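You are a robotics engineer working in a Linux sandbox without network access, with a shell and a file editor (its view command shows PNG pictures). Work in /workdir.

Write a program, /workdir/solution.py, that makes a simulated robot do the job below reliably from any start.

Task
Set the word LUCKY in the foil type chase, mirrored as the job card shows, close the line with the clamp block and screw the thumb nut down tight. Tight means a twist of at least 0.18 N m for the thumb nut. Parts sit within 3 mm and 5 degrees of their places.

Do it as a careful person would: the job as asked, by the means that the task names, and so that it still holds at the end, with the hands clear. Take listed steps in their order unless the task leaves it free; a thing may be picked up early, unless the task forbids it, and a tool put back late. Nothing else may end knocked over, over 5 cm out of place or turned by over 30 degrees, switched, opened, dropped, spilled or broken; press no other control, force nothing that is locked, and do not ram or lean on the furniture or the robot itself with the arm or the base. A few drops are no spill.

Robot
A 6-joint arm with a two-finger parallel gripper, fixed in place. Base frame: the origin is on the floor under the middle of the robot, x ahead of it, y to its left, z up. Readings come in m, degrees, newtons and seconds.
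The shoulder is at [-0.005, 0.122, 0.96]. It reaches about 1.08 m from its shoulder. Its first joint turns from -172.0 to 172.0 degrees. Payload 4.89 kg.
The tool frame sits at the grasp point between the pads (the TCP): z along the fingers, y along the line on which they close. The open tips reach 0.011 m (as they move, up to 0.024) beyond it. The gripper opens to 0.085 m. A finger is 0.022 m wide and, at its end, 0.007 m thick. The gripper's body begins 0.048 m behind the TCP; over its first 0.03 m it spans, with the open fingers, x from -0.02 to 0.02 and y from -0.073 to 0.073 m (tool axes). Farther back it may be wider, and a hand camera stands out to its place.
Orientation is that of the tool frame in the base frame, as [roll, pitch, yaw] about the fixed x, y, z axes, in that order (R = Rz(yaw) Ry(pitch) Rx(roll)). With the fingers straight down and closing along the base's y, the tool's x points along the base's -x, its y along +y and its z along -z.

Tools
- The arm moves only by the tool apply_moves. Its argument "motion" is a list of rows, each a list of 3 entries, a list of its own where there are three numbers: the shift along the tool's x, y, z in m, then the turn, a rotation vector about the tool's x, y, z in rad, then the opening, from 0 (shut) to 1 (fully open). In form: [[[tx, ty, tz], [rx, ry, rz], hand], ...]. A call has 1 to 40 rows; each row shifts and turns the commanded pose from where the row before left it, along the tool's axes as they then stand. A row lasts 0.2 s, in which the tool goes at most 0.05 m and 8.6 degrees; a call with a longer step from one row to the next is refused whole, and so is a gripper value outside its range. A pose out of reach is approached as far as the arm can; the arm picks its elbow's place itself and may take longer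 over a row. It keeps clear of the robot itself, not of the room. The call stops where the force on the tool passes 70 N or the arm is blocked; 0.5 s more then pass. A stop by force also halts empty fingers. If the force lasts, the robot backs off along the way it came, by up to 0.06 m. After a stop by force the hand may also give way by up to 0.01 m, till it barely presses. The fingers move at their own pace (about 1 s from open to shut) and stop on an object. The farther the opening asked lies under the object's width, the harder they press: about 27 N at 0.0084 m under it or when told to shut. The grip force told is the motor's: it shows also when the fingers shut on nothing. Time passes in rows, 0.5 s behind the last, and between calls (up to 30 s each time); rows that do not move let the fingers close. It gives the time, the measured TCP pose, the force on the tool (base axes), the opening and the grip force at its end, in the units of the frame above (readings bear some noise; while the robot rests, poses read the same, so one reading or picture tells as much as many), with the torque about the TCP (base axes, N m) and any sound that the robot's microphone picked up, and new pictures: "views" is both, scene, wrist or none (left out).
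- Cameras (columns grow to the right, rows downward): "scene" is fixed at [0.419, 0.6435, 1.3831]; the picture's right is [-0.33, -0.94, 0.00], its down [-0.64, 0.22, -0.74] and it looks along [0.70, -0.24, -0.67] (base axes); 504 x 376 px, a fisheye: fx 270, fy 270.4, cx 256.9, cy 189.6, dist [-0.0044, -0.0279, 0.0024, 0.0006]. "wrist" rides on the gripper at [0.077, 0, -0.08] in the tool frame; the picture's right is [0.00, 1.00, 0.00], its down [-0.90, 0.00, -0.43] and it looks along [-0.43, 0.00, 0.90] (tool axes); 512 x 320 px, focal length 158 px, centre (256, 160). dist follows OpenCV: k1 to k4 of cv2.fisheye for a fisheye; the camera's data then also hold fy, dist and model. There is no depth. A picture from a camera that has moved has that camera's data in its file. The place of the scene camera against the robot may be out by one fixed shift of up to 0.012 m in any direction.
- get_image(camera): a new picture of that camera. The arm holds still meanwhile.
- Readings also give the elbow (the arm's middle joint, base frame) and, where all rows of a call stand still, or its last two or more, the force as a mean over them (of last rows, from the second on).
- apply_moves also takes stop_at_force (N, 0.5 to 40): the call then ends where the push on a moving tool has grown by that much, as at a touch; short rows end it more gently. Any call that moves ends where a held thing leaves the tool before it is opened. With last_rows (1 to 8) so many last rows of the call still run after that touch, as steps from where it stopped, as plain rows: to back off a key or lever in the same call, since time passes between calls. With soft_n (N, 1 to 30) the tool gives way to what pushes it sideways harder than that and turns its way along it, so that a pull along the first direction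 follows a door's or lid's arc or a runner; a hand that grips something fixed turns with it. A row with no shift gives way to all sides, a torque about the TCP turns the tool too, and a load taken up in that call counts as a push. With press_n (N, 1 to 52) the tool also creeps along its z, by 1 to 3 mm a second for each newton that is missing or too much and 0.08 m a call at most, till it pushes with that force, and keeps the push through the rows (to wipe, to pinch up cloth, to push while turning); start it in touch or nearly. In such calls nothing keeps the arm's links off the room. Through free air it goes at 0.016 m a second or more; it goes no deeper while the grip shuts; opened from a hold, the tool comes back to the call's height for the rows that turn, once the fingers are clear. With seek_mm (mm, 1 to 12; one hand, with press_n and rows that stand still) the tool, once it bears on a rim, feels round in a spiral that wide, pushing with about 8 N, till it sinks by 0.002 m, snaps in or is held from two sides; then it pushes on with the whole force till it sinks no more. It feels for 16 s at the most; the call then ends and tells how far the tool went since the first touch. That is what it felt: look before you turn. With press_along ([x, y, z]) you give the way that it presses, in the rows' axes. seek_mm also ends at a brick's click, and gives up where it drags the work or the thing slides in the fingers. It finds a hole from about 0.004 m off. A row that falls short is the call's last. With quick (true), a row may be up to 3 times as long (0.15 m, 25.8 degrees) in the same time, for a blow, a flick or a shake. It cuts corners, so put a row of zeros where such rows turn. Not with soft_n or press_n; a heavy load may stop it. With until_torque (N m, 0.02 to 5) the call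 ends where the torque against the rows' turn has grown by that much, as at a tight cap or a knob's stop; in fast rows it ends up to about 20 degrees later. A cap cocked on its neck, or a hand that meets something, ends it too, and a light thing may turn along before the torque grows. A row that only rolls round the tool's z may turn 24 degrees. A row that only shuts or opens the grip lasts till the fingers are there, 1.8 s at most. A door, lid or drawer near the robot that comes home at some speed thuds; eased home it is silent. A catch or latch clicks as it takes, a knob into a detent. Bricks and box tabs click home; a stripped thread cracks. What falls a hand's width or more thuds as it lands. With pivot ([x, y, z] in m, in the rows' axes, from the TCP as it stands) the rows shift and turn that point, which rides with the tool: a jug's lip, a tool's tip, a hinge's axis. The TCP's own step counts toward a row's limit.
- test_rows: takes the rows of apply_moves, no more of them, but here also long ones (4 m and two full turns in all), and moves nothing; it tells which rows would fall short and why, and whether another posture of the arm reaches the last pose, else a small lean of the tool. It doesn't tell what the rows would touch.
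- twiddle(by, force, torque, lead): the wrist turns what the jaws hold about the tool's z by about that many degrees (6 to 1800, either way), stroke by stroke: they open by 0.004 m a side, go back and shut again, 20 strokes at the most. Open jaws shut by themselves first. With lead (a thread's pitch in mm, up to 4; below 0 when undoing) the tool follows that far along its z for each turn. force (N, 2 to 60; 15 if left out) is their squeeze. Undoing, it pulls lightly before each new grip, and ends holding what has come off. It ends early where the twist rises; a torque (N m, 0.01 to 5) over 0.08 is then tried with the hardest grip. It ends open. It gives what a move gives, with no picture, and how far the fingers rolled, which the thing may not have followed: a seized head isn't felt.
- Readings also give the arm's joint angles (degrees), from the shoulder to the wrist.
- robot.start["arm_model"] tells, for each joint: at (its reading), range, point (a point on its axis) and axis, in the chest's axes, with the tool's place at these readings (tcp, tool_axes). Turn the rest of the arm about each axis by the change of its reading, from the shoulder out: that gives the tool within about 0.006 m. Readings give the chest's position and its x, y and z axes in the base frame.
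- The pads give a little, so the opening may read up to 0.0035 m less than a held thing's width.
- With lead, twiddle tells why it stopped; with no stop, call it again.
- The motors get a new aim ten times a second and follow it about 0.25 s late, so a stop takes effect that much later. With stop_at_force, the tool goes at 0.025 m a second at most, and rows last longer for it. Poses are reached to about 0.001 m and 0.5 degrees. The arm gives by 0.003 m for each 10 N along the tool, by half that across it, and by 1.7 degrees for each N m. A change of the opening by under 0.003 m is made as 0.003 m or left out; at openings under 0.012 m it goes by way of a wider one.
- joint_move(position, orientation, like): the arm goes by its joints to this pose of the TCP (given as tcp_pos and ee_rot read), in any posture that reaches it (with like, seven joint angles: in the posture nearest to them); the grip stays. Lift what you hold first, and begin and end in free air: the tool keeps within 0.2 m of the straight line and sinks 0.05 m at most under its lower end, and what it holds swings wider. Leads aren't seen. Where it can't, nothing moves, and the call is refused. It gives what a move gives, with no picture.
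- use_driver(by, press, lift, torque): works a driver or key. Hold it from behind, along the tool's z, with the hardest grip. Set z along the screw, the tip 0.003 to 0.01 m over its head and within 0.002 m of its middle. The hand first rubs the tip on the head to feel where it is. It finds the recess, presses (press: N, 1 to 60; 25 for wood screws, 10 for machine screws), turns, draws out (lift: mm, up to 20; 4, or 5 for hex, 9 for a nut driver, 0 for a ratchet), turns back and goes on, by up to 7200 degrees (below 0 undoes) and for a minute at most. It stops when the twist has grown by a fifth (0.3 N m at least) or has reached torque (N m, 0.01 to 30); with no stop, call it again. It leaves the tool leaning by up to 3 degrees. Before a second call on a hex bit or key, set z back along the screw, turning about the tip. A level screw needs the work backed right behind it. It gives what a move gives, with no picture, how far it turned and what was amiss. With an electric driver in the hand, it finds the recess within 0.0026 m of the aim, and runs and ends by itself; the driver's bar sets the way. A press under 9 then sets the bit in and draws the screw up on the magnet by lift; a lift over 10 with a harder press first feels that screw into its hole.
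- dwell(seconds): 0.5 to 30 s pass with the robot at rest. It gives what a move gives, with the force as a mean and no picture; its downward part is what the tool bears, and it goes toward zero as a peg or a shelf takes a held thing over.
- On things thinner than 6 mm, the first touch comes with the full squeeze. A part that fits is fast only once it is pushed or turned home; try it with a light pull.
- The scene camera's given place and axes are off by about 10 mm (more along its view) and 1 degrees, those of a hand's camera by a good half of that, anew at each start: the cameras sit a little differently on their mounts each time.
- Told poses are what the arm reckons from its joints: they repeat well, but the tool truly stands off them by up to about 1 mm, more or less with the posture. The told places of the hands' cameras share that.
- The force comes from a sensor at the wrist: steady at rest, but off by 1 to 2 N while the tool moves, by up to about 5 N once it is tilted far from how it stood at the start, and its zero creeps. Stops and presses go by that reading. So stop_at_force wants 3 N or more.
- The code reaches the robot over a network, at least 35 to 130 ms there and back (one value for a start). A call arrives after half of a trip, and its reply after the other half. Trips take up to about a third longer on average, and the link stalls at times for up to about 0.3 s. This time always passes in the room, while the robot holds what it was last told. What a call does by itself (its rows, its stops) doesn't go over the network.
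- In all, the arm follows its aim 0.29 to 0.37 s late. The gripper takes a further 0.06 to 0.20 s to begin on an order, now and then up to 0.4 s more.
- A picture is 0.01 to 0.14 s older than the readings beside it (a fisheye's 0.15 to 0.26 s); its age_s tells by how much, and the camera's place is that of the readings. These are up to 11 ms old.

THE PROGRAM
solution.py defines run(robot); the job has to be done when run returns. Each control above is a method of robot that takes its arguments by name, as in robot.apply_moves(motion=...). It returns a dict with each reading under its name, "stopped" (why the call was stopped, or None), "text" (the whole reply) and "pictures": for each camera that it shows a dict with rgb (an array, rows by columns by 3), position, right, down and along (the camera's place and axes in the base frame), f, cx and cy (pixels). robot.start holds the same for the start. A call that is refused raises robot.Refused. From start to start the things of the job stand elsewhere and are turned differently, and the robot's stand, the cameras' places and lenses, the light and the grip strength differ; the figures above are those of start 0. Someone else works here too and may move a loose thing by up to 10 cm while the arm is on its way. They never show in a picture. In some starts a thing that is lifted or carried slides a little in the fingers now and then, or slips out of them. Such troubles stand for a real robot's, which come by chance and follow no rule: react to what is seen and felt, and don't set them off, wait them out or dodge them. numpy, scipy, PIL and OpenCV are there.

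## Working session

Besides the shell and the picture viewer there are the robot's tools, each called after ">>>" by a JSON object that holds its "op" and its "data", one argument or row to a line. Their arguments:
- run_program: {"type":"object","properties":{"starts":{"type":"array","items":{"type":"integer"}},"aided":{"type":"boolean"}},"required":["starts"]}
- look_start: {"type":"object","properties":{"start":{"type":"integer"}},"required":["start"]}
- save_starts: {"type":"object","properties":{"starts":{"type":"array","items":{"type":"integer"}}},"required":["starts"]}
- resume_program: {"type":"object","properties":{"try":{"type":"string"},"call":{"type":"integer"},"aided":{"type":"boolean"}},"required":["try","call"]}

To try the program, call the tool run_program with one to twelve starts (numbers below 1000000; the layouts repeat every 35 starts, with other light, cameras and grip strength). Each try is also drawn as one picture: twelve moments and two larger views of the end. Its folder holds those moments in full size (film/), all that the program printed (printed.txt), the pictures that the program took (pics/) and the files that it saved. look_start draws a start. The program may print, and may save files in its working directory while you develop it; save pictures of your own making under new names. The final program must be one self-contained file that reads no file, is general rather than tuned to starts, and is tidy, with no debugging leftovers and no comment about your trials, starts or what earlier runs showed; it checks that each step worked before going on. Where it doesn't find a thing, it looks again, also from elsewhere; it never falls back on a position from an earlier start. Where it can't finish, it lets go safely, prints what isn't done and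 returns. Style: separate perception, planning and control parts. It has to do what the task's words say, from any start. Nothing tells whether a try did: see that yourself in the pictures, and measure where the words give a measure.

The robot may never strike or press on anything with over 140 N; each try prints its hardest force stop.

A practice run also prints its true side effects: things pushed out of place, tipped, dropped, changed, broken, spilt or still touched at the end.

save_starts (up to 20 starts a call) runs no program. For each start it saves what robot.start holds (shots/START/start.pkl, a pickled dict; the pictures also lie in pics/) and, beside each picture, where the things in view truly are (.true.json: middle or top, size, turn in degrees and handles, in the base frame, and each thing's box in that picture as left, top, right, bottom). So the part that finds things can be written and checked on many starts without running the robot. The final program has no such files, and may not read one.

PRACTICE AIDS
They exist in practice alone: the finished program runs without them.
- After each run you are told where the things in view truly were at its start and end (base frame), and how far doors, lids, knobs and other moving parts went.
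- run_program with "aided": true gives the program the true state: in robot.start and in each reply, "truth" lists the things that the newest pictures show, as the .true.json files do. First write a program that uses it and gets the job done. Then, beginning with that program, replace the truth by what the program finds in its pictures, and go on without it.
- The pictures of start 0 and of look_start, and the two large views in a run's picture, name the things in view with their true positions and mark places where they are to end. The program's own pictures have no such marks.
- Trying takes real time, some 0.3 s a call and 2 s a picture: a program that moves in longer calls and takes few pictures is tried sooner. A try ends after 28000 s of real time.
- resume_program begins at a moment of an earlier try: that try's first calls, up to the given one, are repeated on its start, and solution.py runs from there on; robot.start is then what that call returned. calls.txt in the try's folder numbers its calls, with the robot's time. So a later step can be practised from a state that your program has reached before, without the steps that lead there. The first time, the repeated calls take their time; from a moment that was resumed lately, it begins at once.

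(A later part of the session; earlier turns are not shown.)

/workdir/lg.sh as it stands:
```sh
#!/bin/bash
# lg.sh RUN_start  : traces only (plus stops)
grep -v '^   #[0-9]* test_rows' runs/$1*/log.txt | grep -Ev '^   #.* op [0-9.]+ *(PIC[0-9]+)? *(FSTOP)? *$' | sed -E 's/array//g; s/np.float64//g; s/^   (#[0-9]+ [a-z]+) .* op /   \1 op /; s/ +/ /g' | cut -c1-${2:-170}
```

>>> {"op": "run_program", "data": {
  "starts": [22,23,24,26,27,28,29,30,31,32,34],
  "aided": true
}}

```text
start 22: the program ran to its end; ended at 2042 s after 657 calls; force stops 12, the hardest at 122 N; side effects: none; picture: runs/023_start22/film.png
truly, at the start (base frame, m): letter y type middle [0.851, 0.134, 0.872], turned -128.0 degrees; letter k type middle [0.97, 0.183, 0.872], turned -128.0 degrees; letter c type middle [0.92, 0.222, 0.872], turned -128.0 degrees; letter u type middle [0.8, 0.174, 0.872], turned -128.0 degrees; letter l type middle [0.901, 0.095, 0.872], turned -128.0 degrees; clamp block middle [0.58, -0.198, 0.859], turned -50.0 degrees; thumb nut middle [0.588, -0.074, 0.858], turned -1.0 degrees; ribbon reel middle [0.283, -0.495, 0.864], turned 82.0 degrees; gift box lid middle [0.693, -0.396, 0.86], turned -135.0 degrees
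truly, at the end (base frame, m): letter y type middle [0.756, 0.09, 0.878], turned -128.0 degrees; letter k type middle [0.742, 0.073, 0.878], turned -128.0 degrees; letter c type middle [0.73, 0.057, 0.878], turned -128.0 degrees; letter u type middle [0.718, 0.042, 0.878], turned -128.0 degrees; letter l type middle [0.707, 0.027, 0.878], turned -128.0 degrees; clamp block middle [0.683, -0.002, 0.875], turned -128.0 degrees; thumb nut middle [0.676, -0.012, 0.897], turned -165.0 degrees
truly, parts that move: ribbon winder reel table turns from 0 (shut) to 360 (open) degrees: 0 at the start, 0 to 0 on the way, 0 at the end; jewel case lid turns from 0 (shut) to 98 (open) degrees: -0 at the start, -0 to -0 on the way, -0 at the end; ring case lid turns from 0 (shut) to 98 (open) degrees: -0 at the start, -0 to -0 on the way, -0 at the end
Not done: thumb nut (the thumb nut was not found).

start 23: the program ran to its end; ended at 463 s after 166 calls; force stops 0; side effects: none; picture: runs/023_start23/film.png
truly, at the start (base frame, m): letter y type middle [0.791, 0.196, 0.872], turned -121.0 degrees; letter k type middle [0.904, 0.259, 0.872], turned -121.0 degrees; letter c type middle [0.849, 0.292, 0.872], turned -121.0 degrees; letter u type middle [0.736, 0.229, 0.872], turned -121.0 degrees; letter l type middle [0.846, 0.163, 0.872], turned -121.0 degrees; clamp block middle [0.487, 0.004, 0.859], turned 84.0 degrees; thumb nut middle [0.558, -0.187, 0.858], turned -51.0 degrees; type chase middle [0.622, 0.092, 0.87], turned -135.0 degrees
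truly, at the end (base frame, m): letter y type middle [0.673, 0.142, 0.878], turned -135.0 degrees; letter k type middle [0.658, 0.127, 0.878], turned -135.0 degrees; letter c type middle [0.643, 0.112, 0.878], turned -135.0 degrees; letter u type middle [0.629, 0.099, 0.878], turned -135.0 degrees; letter l type middle [0.616, 0.086, 0.878], turned -135.0 degrees; clamp block middle [0.59, 0.059, 0.875], turned -135.0 degrees; thumb nut middle [0.581, 0.05, 0.893], turned 62.0 degrees; type chase middle [0.622, 0.092, 0.87], turned -135.0 degrees; type board middle [0.82, 0.244, 0.855], turned -121.0 degrees; letter t type middle [0.875, 0.211, 0.872], turned -121.0 degrees; job card middle [0.685, -0.007, 0.875], turned -133.0 degrees; letter v type middle [0.794, 0.325, 0.872], turned -121.0 degrees; star bow middle [0.841, -0.021, 0.862], turned 45.0 degrees; jewel case lid middle [0.99, 0.042, 0.889], turned to -0.0 degrees (shut 0.0, open 98.0); jewel case middle [0.99, 0.042, 0.864], turned -135.0 degrees; star bow middle [0.905, -0.085, 0.862], turned 45.0 degrees
truly, parts that move: ribbon winder reel table turns from 0 (shut) to 360 (open) degrees: 0 at the start, 0 to 0 on the way, 0 at the end; jewel case lid turns from 0 (shut) to 98 (open) degrees: -0 at the start, -0 to -0 on the way, -0 at the end; ring case lid turns from 0 (shut) to 98 (open) degrees: -0 at the start, -0 to -0 on the way, -0 at the end
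Done: the word is set, the line closed and the nut tight.

start 24: the program ran to its end; ended at 542 s after 204 calls; force stops 0; side effects: none; picture: runs/023_start24/film.png
truly, at the start (base frame, m): letter y type middle [0.766, 0.104, 0.872], turned -132.0 degrees; letter k type middle [0.889, 0.144, 0.872], turned -132.0 degrees; letter c type middle [0.842, 0.187, 0.872], turned -132.0 degrees; letter u type middle [0.719, 0.147, 0.872], turned -132.0 degrees; letter l type middle [0.814, 0.061, 0.872], turned -132.0 degrees; clamp block middle [0.477, -0.096, 0.859], turned -94.0 degrees; thumb nut middle [0.437, -0.198, 0.858], turned -172.0 degrees; type chase middle [0.622, 0.021, 0.87], turned -135.0 degrees; job card middle [0.696, -0.081, 0.875], turned -135.0 degrees; gift box lid middle [0.622, -0.396, 0.86], turned -135.0 degrees; gift box middle [0.721, -0.297, 0.878], turned -135.0 degrees
truly, at the end (base frame, m): letter y type middle [0.672, 0.071, 0.878], turned -135.0 degrees; letter k type middle [0.657, 0.056, 0.878], turned -135.0 degrees; letter c type middle [0.642, 0.042, 0.878], turned -135.0 degrees; letter u type middle [0.628, 0.028, 0.878], turned -135.0 degrees; letter l type middle [0.615, 0.016, 0.878], turned -135.0 degrees; clamp block middle [0.588, -0.01, 0.875], turned -135.0 degrees; thumb nut middle [0.58, -0.02, 0.893], turned -86.0 degrees; type board middle [0.804, 0.146, 0.855], turned -132.0 degrees; letter t type middle [0.851, 0.103, 0.872], turned -132.0 degrees; type chase middle [0.621, 0.021, 0.87], turned -135.0 degrees; letter v type middle [0.794, 0.23, 0.872], turned -132.0 degrees; job card middle [0.696, -0.081, 0.875], turned -135.0 degrees; star bow middle [0.841, -0.092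, 0.862], turned 45.0 degrees; jewel case lid middle [0.99, -0.028, 0.889], turned to -0.0 degrees (shut 0.0, open 98.0); jewel case middle [0.99, -0.028, 0.864], turned -135.0 degrees; star bow middle [0.905, -0.156, 0.862], turned 45.0 degrees
truly, parts that move: ribbon winder reel table turns from 0 (shut) to 360 (open) degrees: 0 at the start, 0 to 0 on the way, 0 at the end; jewel case lid turns from 0 (shut) to 98 (open) degrees: -0 at the start, -0 to -0 on the way, -0 at the end
Done: the word is set, the line closed and the nut tight.

start 26: the program ran to its end; ended at 409 s after 141 calls; force stops 0; side effects: none; picture: runs/023_start26/film.png
truly, at the start (base frame, m): letter y type middle [0.765, 0.189, 0.872], turned -132.0 degrees; letter k type middle [0.888, 0.229, 0.872], turned -132.0 degrees; letter c type middle [0.84, 0.272, 0.872], turned -132.0 degrees; letter u type middle [0.718, 0.232, 0.872], turned -132.0 degrees; letter l type middle [0.812, 0.146, 0.872], turned -132.0 degrees; clamp block middle [0.524, -0.13, 0.859], turned -70.0 degrees; thumb nut middle [0.572, 0.148, 0.858], turned 56.0 degrees; gift box lid middle [0.622, -0.325, 0.86], turned -135.0 degrees; gift box middle [0.721, -0.226, 0.878], turned -135.0 degrees; ribbon winder reel table middle [0.435, -0.513, 0.87], turned to 0.0 degrees (shut 0.0, open 360.0); job card middle [0.687, -0.019, 0.875], turned -140.0 degrees; ribbon reel middle [0.212, -0.424, 0.864], turned 82.0 degrees
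truly, at the end (base frame, m): letter y type middle [0.673, 0.142, 0.878], turned -135.0 degrees; letter k type middle [0.657, 0.127, 0.878], turned -135.0 degrees; letter c type middle [0.643, 0.113, 0.878], turned -135.0 degrees; letter u type middle [0.629, 0.099, 0.878], turned -135.0 degrees; letter l type middle [0.616, 0.086, 0.878], turned -135.0 degrees; clamp block middle [0.59, 0.06, 0.875], turned -135.0 degrees; thumb nut middle [0.581, 0.051, 0.893], turned -148.0 degrees; letter t type middle [0.85, 0.187, 0.872], turned -132.0 degrees; type board middle [0.803, 0.23, 0.855], turned -132.0 degrees; type chase middle [0.622, 0.092, 0.87], turned -135.0 degrees; letter v type middle [0.793, 0.315, 0.872], turned -132.0 degrees; job card middle [0.687, -0.019, 0.875], turned -140.0 degrees; star bow middle [0.841, -0.021, 0.862], turned 45.0 degrees; jewel case lid middle [0.99, 0.042, 0.889], turned to -0.0 degrees (shut 0.0, open 98.0); jewel case middle [0.99, 0.042, 0.864], turned -135.0 degrees; star bow middle [0.905, -0.085, 0.862], turned 45.0 degrees
truly, parts that move: ribbon winder reel table turns from 0 (shut) to 360 (open) degrees: 0 at the start, 0 to 0 on the way, 0 at the end; jewel case lid turns from 0 (shut) to 98 (open) degrees: -0 at the start, -0 to -0 on the way, -0 at the end; ring case lid turns from 0 (shut) to 98 (open) degrees: -0 at the start, -0 to -0 on the way, -0 at the end
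Done: the word is set, the line closed and the nut tight.

start 27: the program ran to its end; ended at 498 s after 167 calls; force stops 0; side effects: none; picture: runs/023_start27/film.png
truly, at the start (base frame, m): letter y type middle [0.733, 0.205, 0.872], turned -130.0 degrees; letter k type middle [0.854, 0.249, 0.872], turned -130.0 degrees; letter c type middle [0.805, 0.29, 0.872], turned -130.0 degrees; letter u type middle [0.684, 0.246, 0.872], turned -130.0 degrees; letter l type middle [0.782, 0.164, 0.872], turned -130.0 degrees; clamp block middle [0.481, -0.066, 0.859], turned -77.0 degrees; thumb nut middle [0.37, -0.06, 0.858], turned -140.0 degrees; gift box lid middle [0.587, -0.361, 0.86], turned -135.0 degrees; gift box middle [0.686, -0.262, 0.878], turned -135.0 degrees; ribbon winder reel table middle [0.399, -0.548, 0.87], turned to 0.0 degrees (shut 0.0, open 360.0); job card middle [0.656, -0.054, 0.875], turned -134.0 degrees
truly, at the end (base frame, m): letter y type middle [0.637, 0.107, 0.878], turned -135.0 degrees; letter k type middle [0.622, 0.091, 0.878], turned -135.0 degrees; letter c type middle [0.608, 0.077, 0.878], turned -135.0 degrees; letter u type middle [0.594, 0.064, 0.878], turned -135.0 degrees; letter l type middle [0.58, 0.051, 0.878], turned -135.0 degrees; clamp block middle [0.554, 0.025, 0.875], turned -135.0 degrees; thumb nut middle [0.545, 0.016, 0.893], turned -165.0 degrees; type chase middle [0.587, 0.057, 0.87], turned -135.0 degrees; letter t type middle [0.818, 0.206, 0.872], turned -130.0 degrees; type board middle [0.769, 0.248, 0.855], turned -130.0 degrees; job card middle [0.656, -0.054, 0.875], turned -134.0 degrees; star bow middle [0.806, -0.057, 0.862], turned 45.0 degrees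; letter v type middle [0.757, 0.332, 0.872], turned -130.0 degrees; jewel case lid middle [0.955, 0.007, 0.889], turned to -0.0 degrees (shut 0.0, open 98.0); jewel case middle [0.955, 0.007, 0.864], turned -135.0 degrees; star bow middle [0.87, -0.12, 0.862], turned 45.0 degrees
truly, parts that move: ribbon winder reel table turns from 0 (shut) to 360 (open) degrees: 0 at the start, 0 to 0 on the way, 0 at the end; jewel case lid turns from 0 (shut) to 98 (open) degrees: -0 at the start, -0 to -0 on the way, -0 at the end; ring case lid turns from 0 (shut) to 98 (open) degrees: -0 at the start, -0 to -0 on the way, -0 at the end
Done: the word is set, the line closed and the nut tight.

start 28: the program ran to its end; ended at 397 s after 139 calls; force stops 0; side effects: none; picture: runs/023_start28/film.png
truly, at the start (base frame, m): letter y type middle [0.848, 0.197, 0.872], turned -120.0 degrees; letter k type middle [0.96, 0.262, 0.872], turned -120.0 degrees; letter c type middle [0.905, 0.294, 0.872], turned -120.0 degrees; letter u type middle [0.793, 0.229, 0.872], turned -120.0 degrees; letter l type middle [0.904, 0.165, 0.872], turned -120.0 degrees; clamp block middle [0.542, -0.125, 0.859], turned 161.0 degrees; thumb nut middle [0.649, -0.127, 0.858], turned -94.0 degrees; gift box lid middle [0.693, -0.325, 0.86], turned -135.0 degrees; gift box middle [0.792, -0.226, 0.878], turned -135.0 degrees; job card middle [0.767, -0.011, 0.875], turned -135.0 degrees; type chase middle [0.693, 0.092, 0.87], turned -135.0 degrees
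truly, at the end (base frame, m): letter y type middle [0.743, 0.142, 0.878], turned -135.0 degrees; letter k type middle [0.728, 0.127, 0.878], turned -135.0 degrees; letter c type middle [0.714, 0.112, 0.878], turned -135.0 degrees; letter u type middle [0.7, 0.099, 0.878], turned -135.0 degrees; letter l type middle [0.687, 0.086, 0.878], turned -135.0 degrees; clamp block middle [0.661, 0.06, 0.875], turned -135.0 degrees; thumb nut middle [0.651, 0.051, 0.893], turned -13.0 degrees; type chase middle [0.693, 0.092, 0.87], turned -135.0 degrees; job card middle [0.767, -0.011, 0.875], turned -135.0 degrees; star bow middle [0.912, -0.021, 0.862], turned 45.0 degrees; type board middle [0.876, 0.245, 0.855], turned -120.0 degrees; gift box middle [0.792, -0.226, 0.878], turned -135.0 degrees; letter t type middle [0.932, 0.213, 0.872], turned -120.0 degrees; star bow middle [0.976, -0.085, 0.862], turned 45.0 degrees; gift box lid middle [0.693, -0.325, 0.86], turned -135.0 degrees; jewel case lid middle [1.061, 0.042, 0.889], turned to -0.0 degrees (shut 0.0, open 98.0)
truly, parts that move: ribbon winder reel table turns from 0 (shut) to 360 (open) degrees: 0 at the start, 0 to 0 on the way, 0 at the end; jewel case lid turns from 0 (shut) to 98 (open) degrees: -0 at the start, -0 to -0 on the way, -0 at the end; ring case lid turns from 0 (shut) to 98 (open) degrees: -0 at the start, -0 to -0 on the way, -0 at the end
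Done: the word is set, the line closed and the nut tight.

start 29: the program ran to its end; ended at 607 s after 238 calls; force stops 0; side effects: none; picture: runs/023_start29/film.png
truly, at the start (base frame, m): letter y type middle [0.808, 0.114, 0.872], turned -133.0 degrees; letter k type middle [0.932, 0.152, 0.872], turned -133.0 degrees; letter c type middle [0.885, 0.196, 0.872], turned -133.0 degrees; letter u type middle [0.762, 0.158, 0.872], turned -133.0 degrees; letter l type middle [0.855, 0.07, 0.872], turned -133.0 degrees; clamp block middle [0.43, -0.203, 0.859], turned 133.0 degrees; thumb nut middle [0.538, -0.193, 0.858], turned -62.0 degrees; type chase middle [0.658, -0.014, 0.87], turned -135.0 degrees; job card middle [0.736, -0.107, 0.875], turned -132.0 degrees; type board middle [0.847, 0.155, 0.855], turned -133.0 degrees; letter v type middle [0.839, 0.24, 0.872], turned -133.0 degrees; letter t type middle [0.893, 0.111, 0.872], turned -133.0 degrees
truly, at the end (base frame, m): letter y type middle [0.707, 0.036, 0.878], turned -135.0 degrees; letter k type middle [0.692, 0.02, 0.878], turned -135.0 degrees; letter c type middle [0.678, 0.006, 0.878], turned -135.0 degrees; letter u type middle [0.664, -0.007, 0.878], turned -135.0 degrees; letter l type middle [0.651, -0.021, 0.878], turned -135.0 degrees; clamp block middle [0.625, -0.047, 0.875], turned -135.0 degrees; thumb nut middle [0.616, -0.056, 0.893], turned -20.0 degrees; type chase middle [0.657, -0.015, 0.87], turned -135.0 degrees; job card middle [0.736, -0.107, 0.875], turned -132.0 degrees; star bow middle [0.877, -0.127, 0.862], turned 45.0 degrees; gift box middle [0.757, -0.333, 0.878], turned -135.0 degrees; type board middle [0.847, 0.155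, 0.855], turned -133.0 degrees; letter t type middle [0.893, 0.111, 0.872], turned -133.0 degrees; star bow middle [0.94, -0.191, 0.862], turned 45.0 degrees; letter v type middle [0.839, 0.24, 0.872], turned -133.0 degrees; gift box lid middle [0.658, -0.431, 0.86], turned -135.0 degrees
truly, parts that move: jewel case lid turns from 0 (shut) to 98 (open) degrees: -0 at the start, -0 to -0 on the way, -0 at the end; ring case lid turns from 0 (shut) to 98 (open) degrees: -0 at the start, -0 to -0 on the way, -0 at the end; ribbon winder reel table turns from 0 (shut) to 360 (open) degrees: 0 at the start, 0 to 0 on the way, 0 at the end
Done: the word is set, the line closed and the nut tight.

start 30: the program ran to its end; ended at 466 s after 175 calls; force stops 0; side effects: none; picture: runs/023_start30/film.png
truly, at the start (base frame, m): letter y type middle [0.772, 0.169, 0.872], turned -131.0 degrees; letter k type middle [0.894, 0.212, 0.872], turned -131.0 degrees; letter c type middle [0.845, 0.254, 0.872], turned -131.0 degrees; letter u type middle [0.724, 0.21, 0.872], turned -131.0 degrees; letter l type middle [0.821, 0.127, 0.872], turned -131.0 degrees; clamp block middle [0.589, -0.273, 0.859], turned 109.0 degrees; thumb nut middle [0.401, -0.15, 0.858], turned 27.0 degrees; gift box lid middle [0.622, -0.396, 0.86], turned -135.0 degrees; gift box middle [0.721, -0.297, 0.878], turned -135.0 degrees; ribbon winder reel table middle [0.435, -0.583, 0.87], turned to 0.0 degrees (shut 0.0, open 360.0); job card middle [0.678, -0.114, 0.875], turned -135.0 degrees
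truly, at the end (base frame, m): letter y type middle [0.673, 0.071, 0.878], turned -135.0 degrees; letter k type middle [0.657, 0.056, 0.878], turned -135.0 degrees; letter c type middle [0.643, 0.042, 0.878], turned -135.0 degrees; letter u type middle [0.629, 0.028, 0.878], turned -135.0 degrees; letter l type middle [0.616, 0.015, 0.878], turned -135.0 degrees; clamp block middle [0.589, -0.012, 0.875], turned -135.0 degrees; thumb nut middle [0.581, -0.02, 0.893], turned -79.0 degrees; type chase middle [0.622, 0.021, 0.87], turned -135.0 degrees; letter t type middle [0.857, 0.17, 0.872], turned -131.0 degrees; type board middle [0.809, 0.211, 0.855], turned -131.0 degrees; job card middle [0.678, -0.114, 0.875], turned -135.0 degrees; star bow middle [0.841, -0.092, 0.862], turned 45.0 degrees; letter v type middle [0.797, 0.295, 0.872], turned -131.0 degrees; jewel case lid middle [0.99, -0.028, 0.889], turned to -0.0 degrees (shut 0.0, open 98.0); jewel case middle [0.99, -0.028, 0.864], turned -135.0 degrees; star bow middle [0.905, -0.156, 0.862], turned 45.0 degrees
truly, parts that move: ribbon winder reel table turns from 0 (shut) to 360 (open) degrees: 0 at the start, 0 to 0 on the way, 0 at the end; jewel case lid turns from 0 (shut) to 98 (open) degrees: -0 at the start, -0 to -0 on the way, -0 at the end; ring case lid turns from 0 (shut) to 98 (open) degrees: -0 at the start, -0 to -0 on the way, -0 at the end
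Done: the word is set, the line closed and the nut tight.

start 31: the program ran to its end; ended at 458 s after 158 calls; force stops 0; side effects: none; picture: runs/023_start31/film.png
truly, at the start (base frame, m): letter y type middle [0.798, 0.075, 0.872], turned -138.0 degrees; letter k type middle [0.924, 0.102, 0.872], turned -138.0 degrees; letter c type middle [0.882, 0.149, 0.872], turned -138.0 degrees; letter u type middle [0.755, 0.122, 0.872], turned -138.0 degrees; letter l type middle [0.841, 0.027, 0.872], turned -138.0 degrees; clamp block middle [0.554, -0.261, 0.859], turned 155.0 degrees; thumb nut middle [0.441, -0.157, 0.858], turned 106.0 degrees
truly, at the end (base frame, m): letter y type middle [0.708, 0.036, 0.878], turned -135.0 degrees; letter k type middle [0.693, 0.021, 0.878], turned -135.0 degrees; letter c type middle [0.679, 0.006, 0.878], turned -135.0 degrees; letter u type middle [0.665, -0.007, 0.878], turned -135.0 degrees; letter l type middle [0.652, -0.02, 0.878], turned -135.0 degrees; clamp block middle [0.626, -0.047, 0.875], turned -135.0 degrees; thumb nut middle [0.617, -0.056, 0.893], turned -93.0 degrees; letter t type middle [0.883, 0.064, 0.872], turned -138.0 degrees; type board middle [0.84, 0.112, 0.855], turned -138.0 degrees; type chase middle [0.658, -0.014, 0.87], turned -135.0 degrees; letter v type middle [0.839, 0.197, 0.872], turned -138.0 degrees; job card middle [0.722, -0.122, 0.875], turned -138.0 degrees; star bow middle [0.877, -0.127, 0.862], turned 45.0 degrees; jewel case lid middle [1.025, -0.064, 0.889], turned to -0.0 degrees (shut 0.0, open 98.0); jewel case middle [1.025, -0.064, 0.864], turned -135.0 degrees; star bow middle [0.94, -0.191, 0.862], turned 45.0 degrees
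truly, parts that move: jewel case lid turns from 0 (shut) to 98 (open) degrees: -0 at the start, -0 to -0 on the way, -0 at the end; ribbon winder reel table turns from 0 (shut) to 360 (open) degrees: 0 at the start, 0 to 0 on the way, 0 at the end
Done: the word is set, the line closed and the nut tight.

start 32: the program ran to its end; ended at 442 s after 158 calls; force stops 0; side effects: none; picture: runs/023_start32/film.png
truly, at the start (base frame, m): letter y type middle [0.719, 0.178, 0.872], turned -129.0 degrees; letter k type middle [0.84, 0.224, 0.872], turned -129.0 degrees; letter c type middle [0.79, 0.264, 0.872], turned -129.0 degrees; letter u type middle [0.67, 0.218, 0.872], turned -129.0 degrees; letter l type middle [0.769, 0.137, 0.872], turned -129.0 degrees; clamp block middle [0.429, -0.054, 0.859], turned -123.0 degrees; thumb nut middle [0.541, 0.122, 0.858], turned -69.0 degrees; job card middle [0.633, -0.09, 0.875], turned -134.0 degrees; type chase middle [0.587, 0.057, 0.87], turned -135.0 degrees; gift box middle [0.686, -0.262, 0.878], turned -135.0 degrees; gift box lid middle [0.587, -0.361, 0.86], turned -135.0 degrees; star bow middle [0.806, -0.057, 0.862], turned 45.0 degrees; star bow middle [0.87, -0.12, 0.862], turned 45.0 degrees
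truly, at the end (base frame, m): letter y type middle [0.637, 0.106, 0.878], turned -135.0 degrees; letter k type middle [0.622, 0.091, 0.878], turned -135.0 degrees; letter c type middle [0.608, 0.077, 0.878], turned -135.0 degrees; letter u type middle [0.594, 0.063, 0.878], turned -135.0 degrees; letter l type middle [0.581, 0.05, 0.878], turned -135.0 degrees; clamp block middle [0.555, 0.024, 0.875], turned -135.0 degrees; thumb nut middle [0.546, 0.015, 0.893], turned 0.0 degrees; letter t type middle [0.804, 0.181, 0.872], turned -129.0 degrees; type chase middle [0.587, 0.057, 0.87], turned -135.0 degrees; type board middle [0.755, 0.221, 0.855], turned -129.0 degrees; letter v type middle [0.74, 0.305, 0.872], turned -129.0 degrees; star bow middle [0.806, -0.057, 0.862], turned 45.0 degrees; job card middle [0.633, -0.09, 0.875], turned -134.0 degrees; jewel case lid middle [0.955, 0.007, 0.889], turned to -0.0 degrees (shut 0.0, open 98.0); jewel case middle [0.955, 0.007, 0.864], turned -135.0 degrees; star bow middle [0.87, -0.12, 0.862], turned 45.0 degrees
truly, parts that move: jewel case lid turns from 0 (shut) to 98 (open) degrees: -0 at the start, -0 to -0 on the way, -0 at the end; ribbon winder reel table turns from 0 (shut) to 360 (open) degrees: 0 at the start, 0 to 0 on the way, 0 at the end
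Done: the word is set, the line closed and the nut tight.

start 34: the program ran to its end; ended at 555 s after 206 calls; force stops 0; side effects: none; picture: runs/023_start34/film.png
truly, at the start (base frame, m): letter y type middle [0.84, 0.084, 0.872], turned -116.0 degrees; letter c type middle [0.889, 0.185, 0.872], turned -116.0 degrees; letter u type middle [0.782, 0.112, 0.872], turned -116.0 degrees; letter l type middle [0.897, 0.056, 0.872], turned -116.0 degrees; clamp block middle [0.571, -0.215, 0.859], turned -90.0 degrees; thumb nut middle [0.553, -0.143, 0.858], turned 23.0 degrees; type chase middle [0.658, -0.014, 0.87], turned -135.0 degrees; job card middle [0.743, -0.108, 0.875], turned -136.0 degrees; gift box middle [0.757, -0.333, 0.878], turned -135.0 degrees; gift box lid middle [0.658, -0.431, 0.86], turned -135.0 degrees
truly, at the end (base frame, m): letter y type middle [0.708, 0.036, 0.878], turned -135.0 degrees; letter k type middle [0.693, 0.021, 0.878], turned -135.0 degrees; letter c type middle [0.678, 0.007, 0.878], turned -135.0 degrees; letter u type middle [0.664, -0.007, 0.878], turned -135.0 degrees; letter l type middle [0.651, -0.02, 0.878], turned -136.0 degrees; clamp block middle [0.625, -0.046, 0.875], turned -135.0 degrees; thumb nut middle [0.616, -0.055, 0.893], turned -2.0 degrees; type chase middle [0.657, -0.014, 0.87], turned -135.0 degrees; type board middle [0.864, 0.134, 0.855], turned -116.0 degrees; job card middle [0.743, -0.108, 0.875], turned -136.0 degrees; letter t type middle [0.922, 0.106, 0.872], turned -116.0 degrees; letter v type middle [0.831, 0.213, 0.872], turned -116.0 degrees; star bow middle [0.877, -0.127, 0.862], turned 45.0 degrees; jewel case lid middle [1.025, -0.064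, 0.889], turned to -0.0 degrees (shut 0.0, open 98.0); jewel case middle [1.025, -0.064, 0.864], turned -135.0 degrees; star bow middle [0.94, -0.191, 0.862], turned 45.0 degrees
truly, parts that move: ribbon winder reel table turns from 0 (shut) to 360 (open) degrees: 0 at the start, 0 to 0 on the way, 0 at the end; jewel case lid turns from 0 (shut) to 98 (open) degrees: -0 at the start, -0 to -0 on the way, -0 at the end; ring case lid turns from 0 (shut) to 98 (open) degrees: -0 at the start, -0 to -0 on the way, -0 at the end
Done: the word is set, the line closed and the nut tight.
```

```bash
cd /workdir && python sm.py 023 | sed 's/seen:Y-1.38//; s/| Done.*//' | cut -c1-230; ./lg.sh 023_start22 175 | grep -Ev '^(sightings| ?solve|follow|track)' | awk '/plan thumb/{f=1} f' | sed -E 's/ T \[.*//' | head -n 48
```

```text
023_start22 plans 20 lowers 10 pics 275 run ['2564.0', 'False'] cpu 747 SLIP:nut SLIP:nut SLIP:nut SLIP:nut SLIP:nut SLIP:nut SLIP:nut SLIP:nut SLIP:nut SLIP:nut SLIP:nut SLIP:nut lost:U hand:nut0.14 hand:nut0.15 hand:nut0.16 hand
023_start23 plans 8 lowers 7 pics 52 run ['1878.0', 'True'] cpu 51. move:block hand:K0.41  
023_start24 plans 10 lowers 9 pics 67 run ['1902.0', 'True'] cpu 80. move:block  
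023_start26 plans 7 lowers 7 pics 44 run ['1874.0', 'True'] cpu 35.  
023_start27 plans 8 lowers 8 pics 55 run ['2105.0', 'True'] cpu 56. SLIP:Y hand:block0.64  
023_start28 plans 7 lowers 7 pics 43 run ['1868.0', 'True'] cpu 35.  
023_start29 plans 10 lowers 17 pics 79 run ['1860.0', 'True'] cpu 81. move:block move:block hand:K0.52 hand:block0.28 hand:block0.23 hand:block0.27 hand:block0.23 hand:block0.25 hand:block0.24 hand:block0.24 hand:block0.19 hand:bl
023_start30 plans 7 lowers 11 pics 59 run ['1876.0', 'True'] cpu 58. hand:block0.62 hand:block0.63 hand:block0.55  
023_start31 plans 8 lowers 7 pics 51 run ['1885.0', 'True'] cpu 52. SLIP:L hand:nut0.48  
023_start32 plans 8 lowers 7 pics 50 run ['1875.0', 'True'] cpu 44. move:block  
023_start34 plans 11 lowers 8 pics 70 run ['1887.0', 'True'] cpu 93. SLIP:U SLIP:block move:block lost:U follow0.50  
plan thumb nut 0 [588.46 -72.52 856.97] 0 seat [ 0. 0. 20.8] 0.0 0.0 0.04
pick 0.135
inhand thumb nut [-1.71 -0.5 -0. ] [0. 0. 0.] 0.838
lower thumb nut 0 0 err [-0.11 0.25 5.2 ] 0.141
 #147 apply op 28.0 the tool went since the first touch: [-0.0002, -0.0001, -0.0004] stopped in row 5: it sank and bears again, or is held from two sides; the commanded pose i
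seek [0.03 0.11 4.8 ]
 #148 twidd op 42.4 fingers rolled: 720.0 strokes: 5
screw 720.0 False [650.8 -19.9 916.1]
 #149 twidd op 42.4 fingers rolled: 720.0 strokes: 5
screw 1440.0 False [651.1 -19.8 915.1]
 #150 twidd op 42.9 fingers rolled: 607.0 strokes: 8
screw 2047.0 False [651.4 -20.1 913.8]
 #151 twidd op 41.6 fingers rolled: 517.0 strokes: 9
screw 2564.0 False [651.3 -19.7 913.8]
 #152 twidd op 41.6 fingers rolled: 0.0 strokes: 2 stopped: the twist at the wrist rose to the torque asked for
plan thumb nut 0 [651.84 -19.12 891.78] 0 seat [ 0. 0. 20.8] 0.0 0.0 0.04
pick 0.624
 #195 apply op 0.0 PIC67 stopped in row 6: the held thing left the tool; the commanded pose is now the measured one
SLIPPED thumb nut [651.8 -19.3 940.6]
plan thumb nut 0 [648.82 -20.54 891.64] 0 seat [ 0. 0. 20.8] 0.0 0.0 0.04
pick 0.466
 #232 apply op 0.0 PIC84 stopped in row 7: the held thing left the tool; the commanded pose is now the measured one
SLIPPED thumb nut [650.4 -20. 939.8]
plan thumb nut 0 [645.28 -22.46 892.29] 0 seat [ 0. 0. 20.8] 0.0 0.0 0.04
pick 0.312
 #253 apply op 0.0 PIC93 stopped in row 7: the held thing left the tool; the commanded pose is now the measured one
SLIPPED thumb nut [647.7 -21.9 939.7]
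plan thumb nut 0 [641.51 -25.54 892.02] 0 seat [ 0. 0. 20.8] 0.0 0.0 0.04
pick 0.286
 #276 apply op 0.0 PIC103 stopped in row 19: the held thing left the tool; the commanded pose is now the measured on
SLIPPED thumb nut [648.2 -22.1 940.3]
plan thumb nut 0 [648.48 -31.1 892.28] 0 seat [ 0. 0. 20.8] 30.0 0.0 0.04
pick -0.073
 #294 apply op 0.0 PIC110 stopped in row 34: the held thing left the tool; the commanded pose is now the measured on
SLIPPED thumb nut [651.7 -17.7 939.4]
plan thumb nut 0 [649.6 -28.41 892.57] 0 seat [ 0. 0. 20.8] 0.0 0.0 0.04
pick 0.134
inhand thumb nut [-2.07 0.06 0. ] [0. 0. 0.] 0.136
lower thumb nut 0 0 err [ 0.36 0.32 33.2 ] 0.044
 #314 apply op 0.0 the tool went since the first touch: [-0.0028, -0.0026, -0.006] stopped in row 5: the held thing left the tool; the commanded pose is now the measured one
seek [ 4.11 0.08 27.2 ]
SLIPPED thumb nut [647.4 -19.4 940.1]
plan thumb nut 0 [644.65 -24.07 893.77] 0 seat [ 0. 0. 20.8] 0.0 0.0 0.04
pick 0.133
 #331 apply op 0.0 PIC124 stopped in row 6: the held thing left the tool; the commanded pose is now the measured one
SLIPPED thumb nut [645.9 -22.6 939.8]
plan thumb nut 0 [640.81 -24.97 893.23] 0 seat [ 0. 0. 20.8] 0.0 0.0 0.04
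pick -0.031
```

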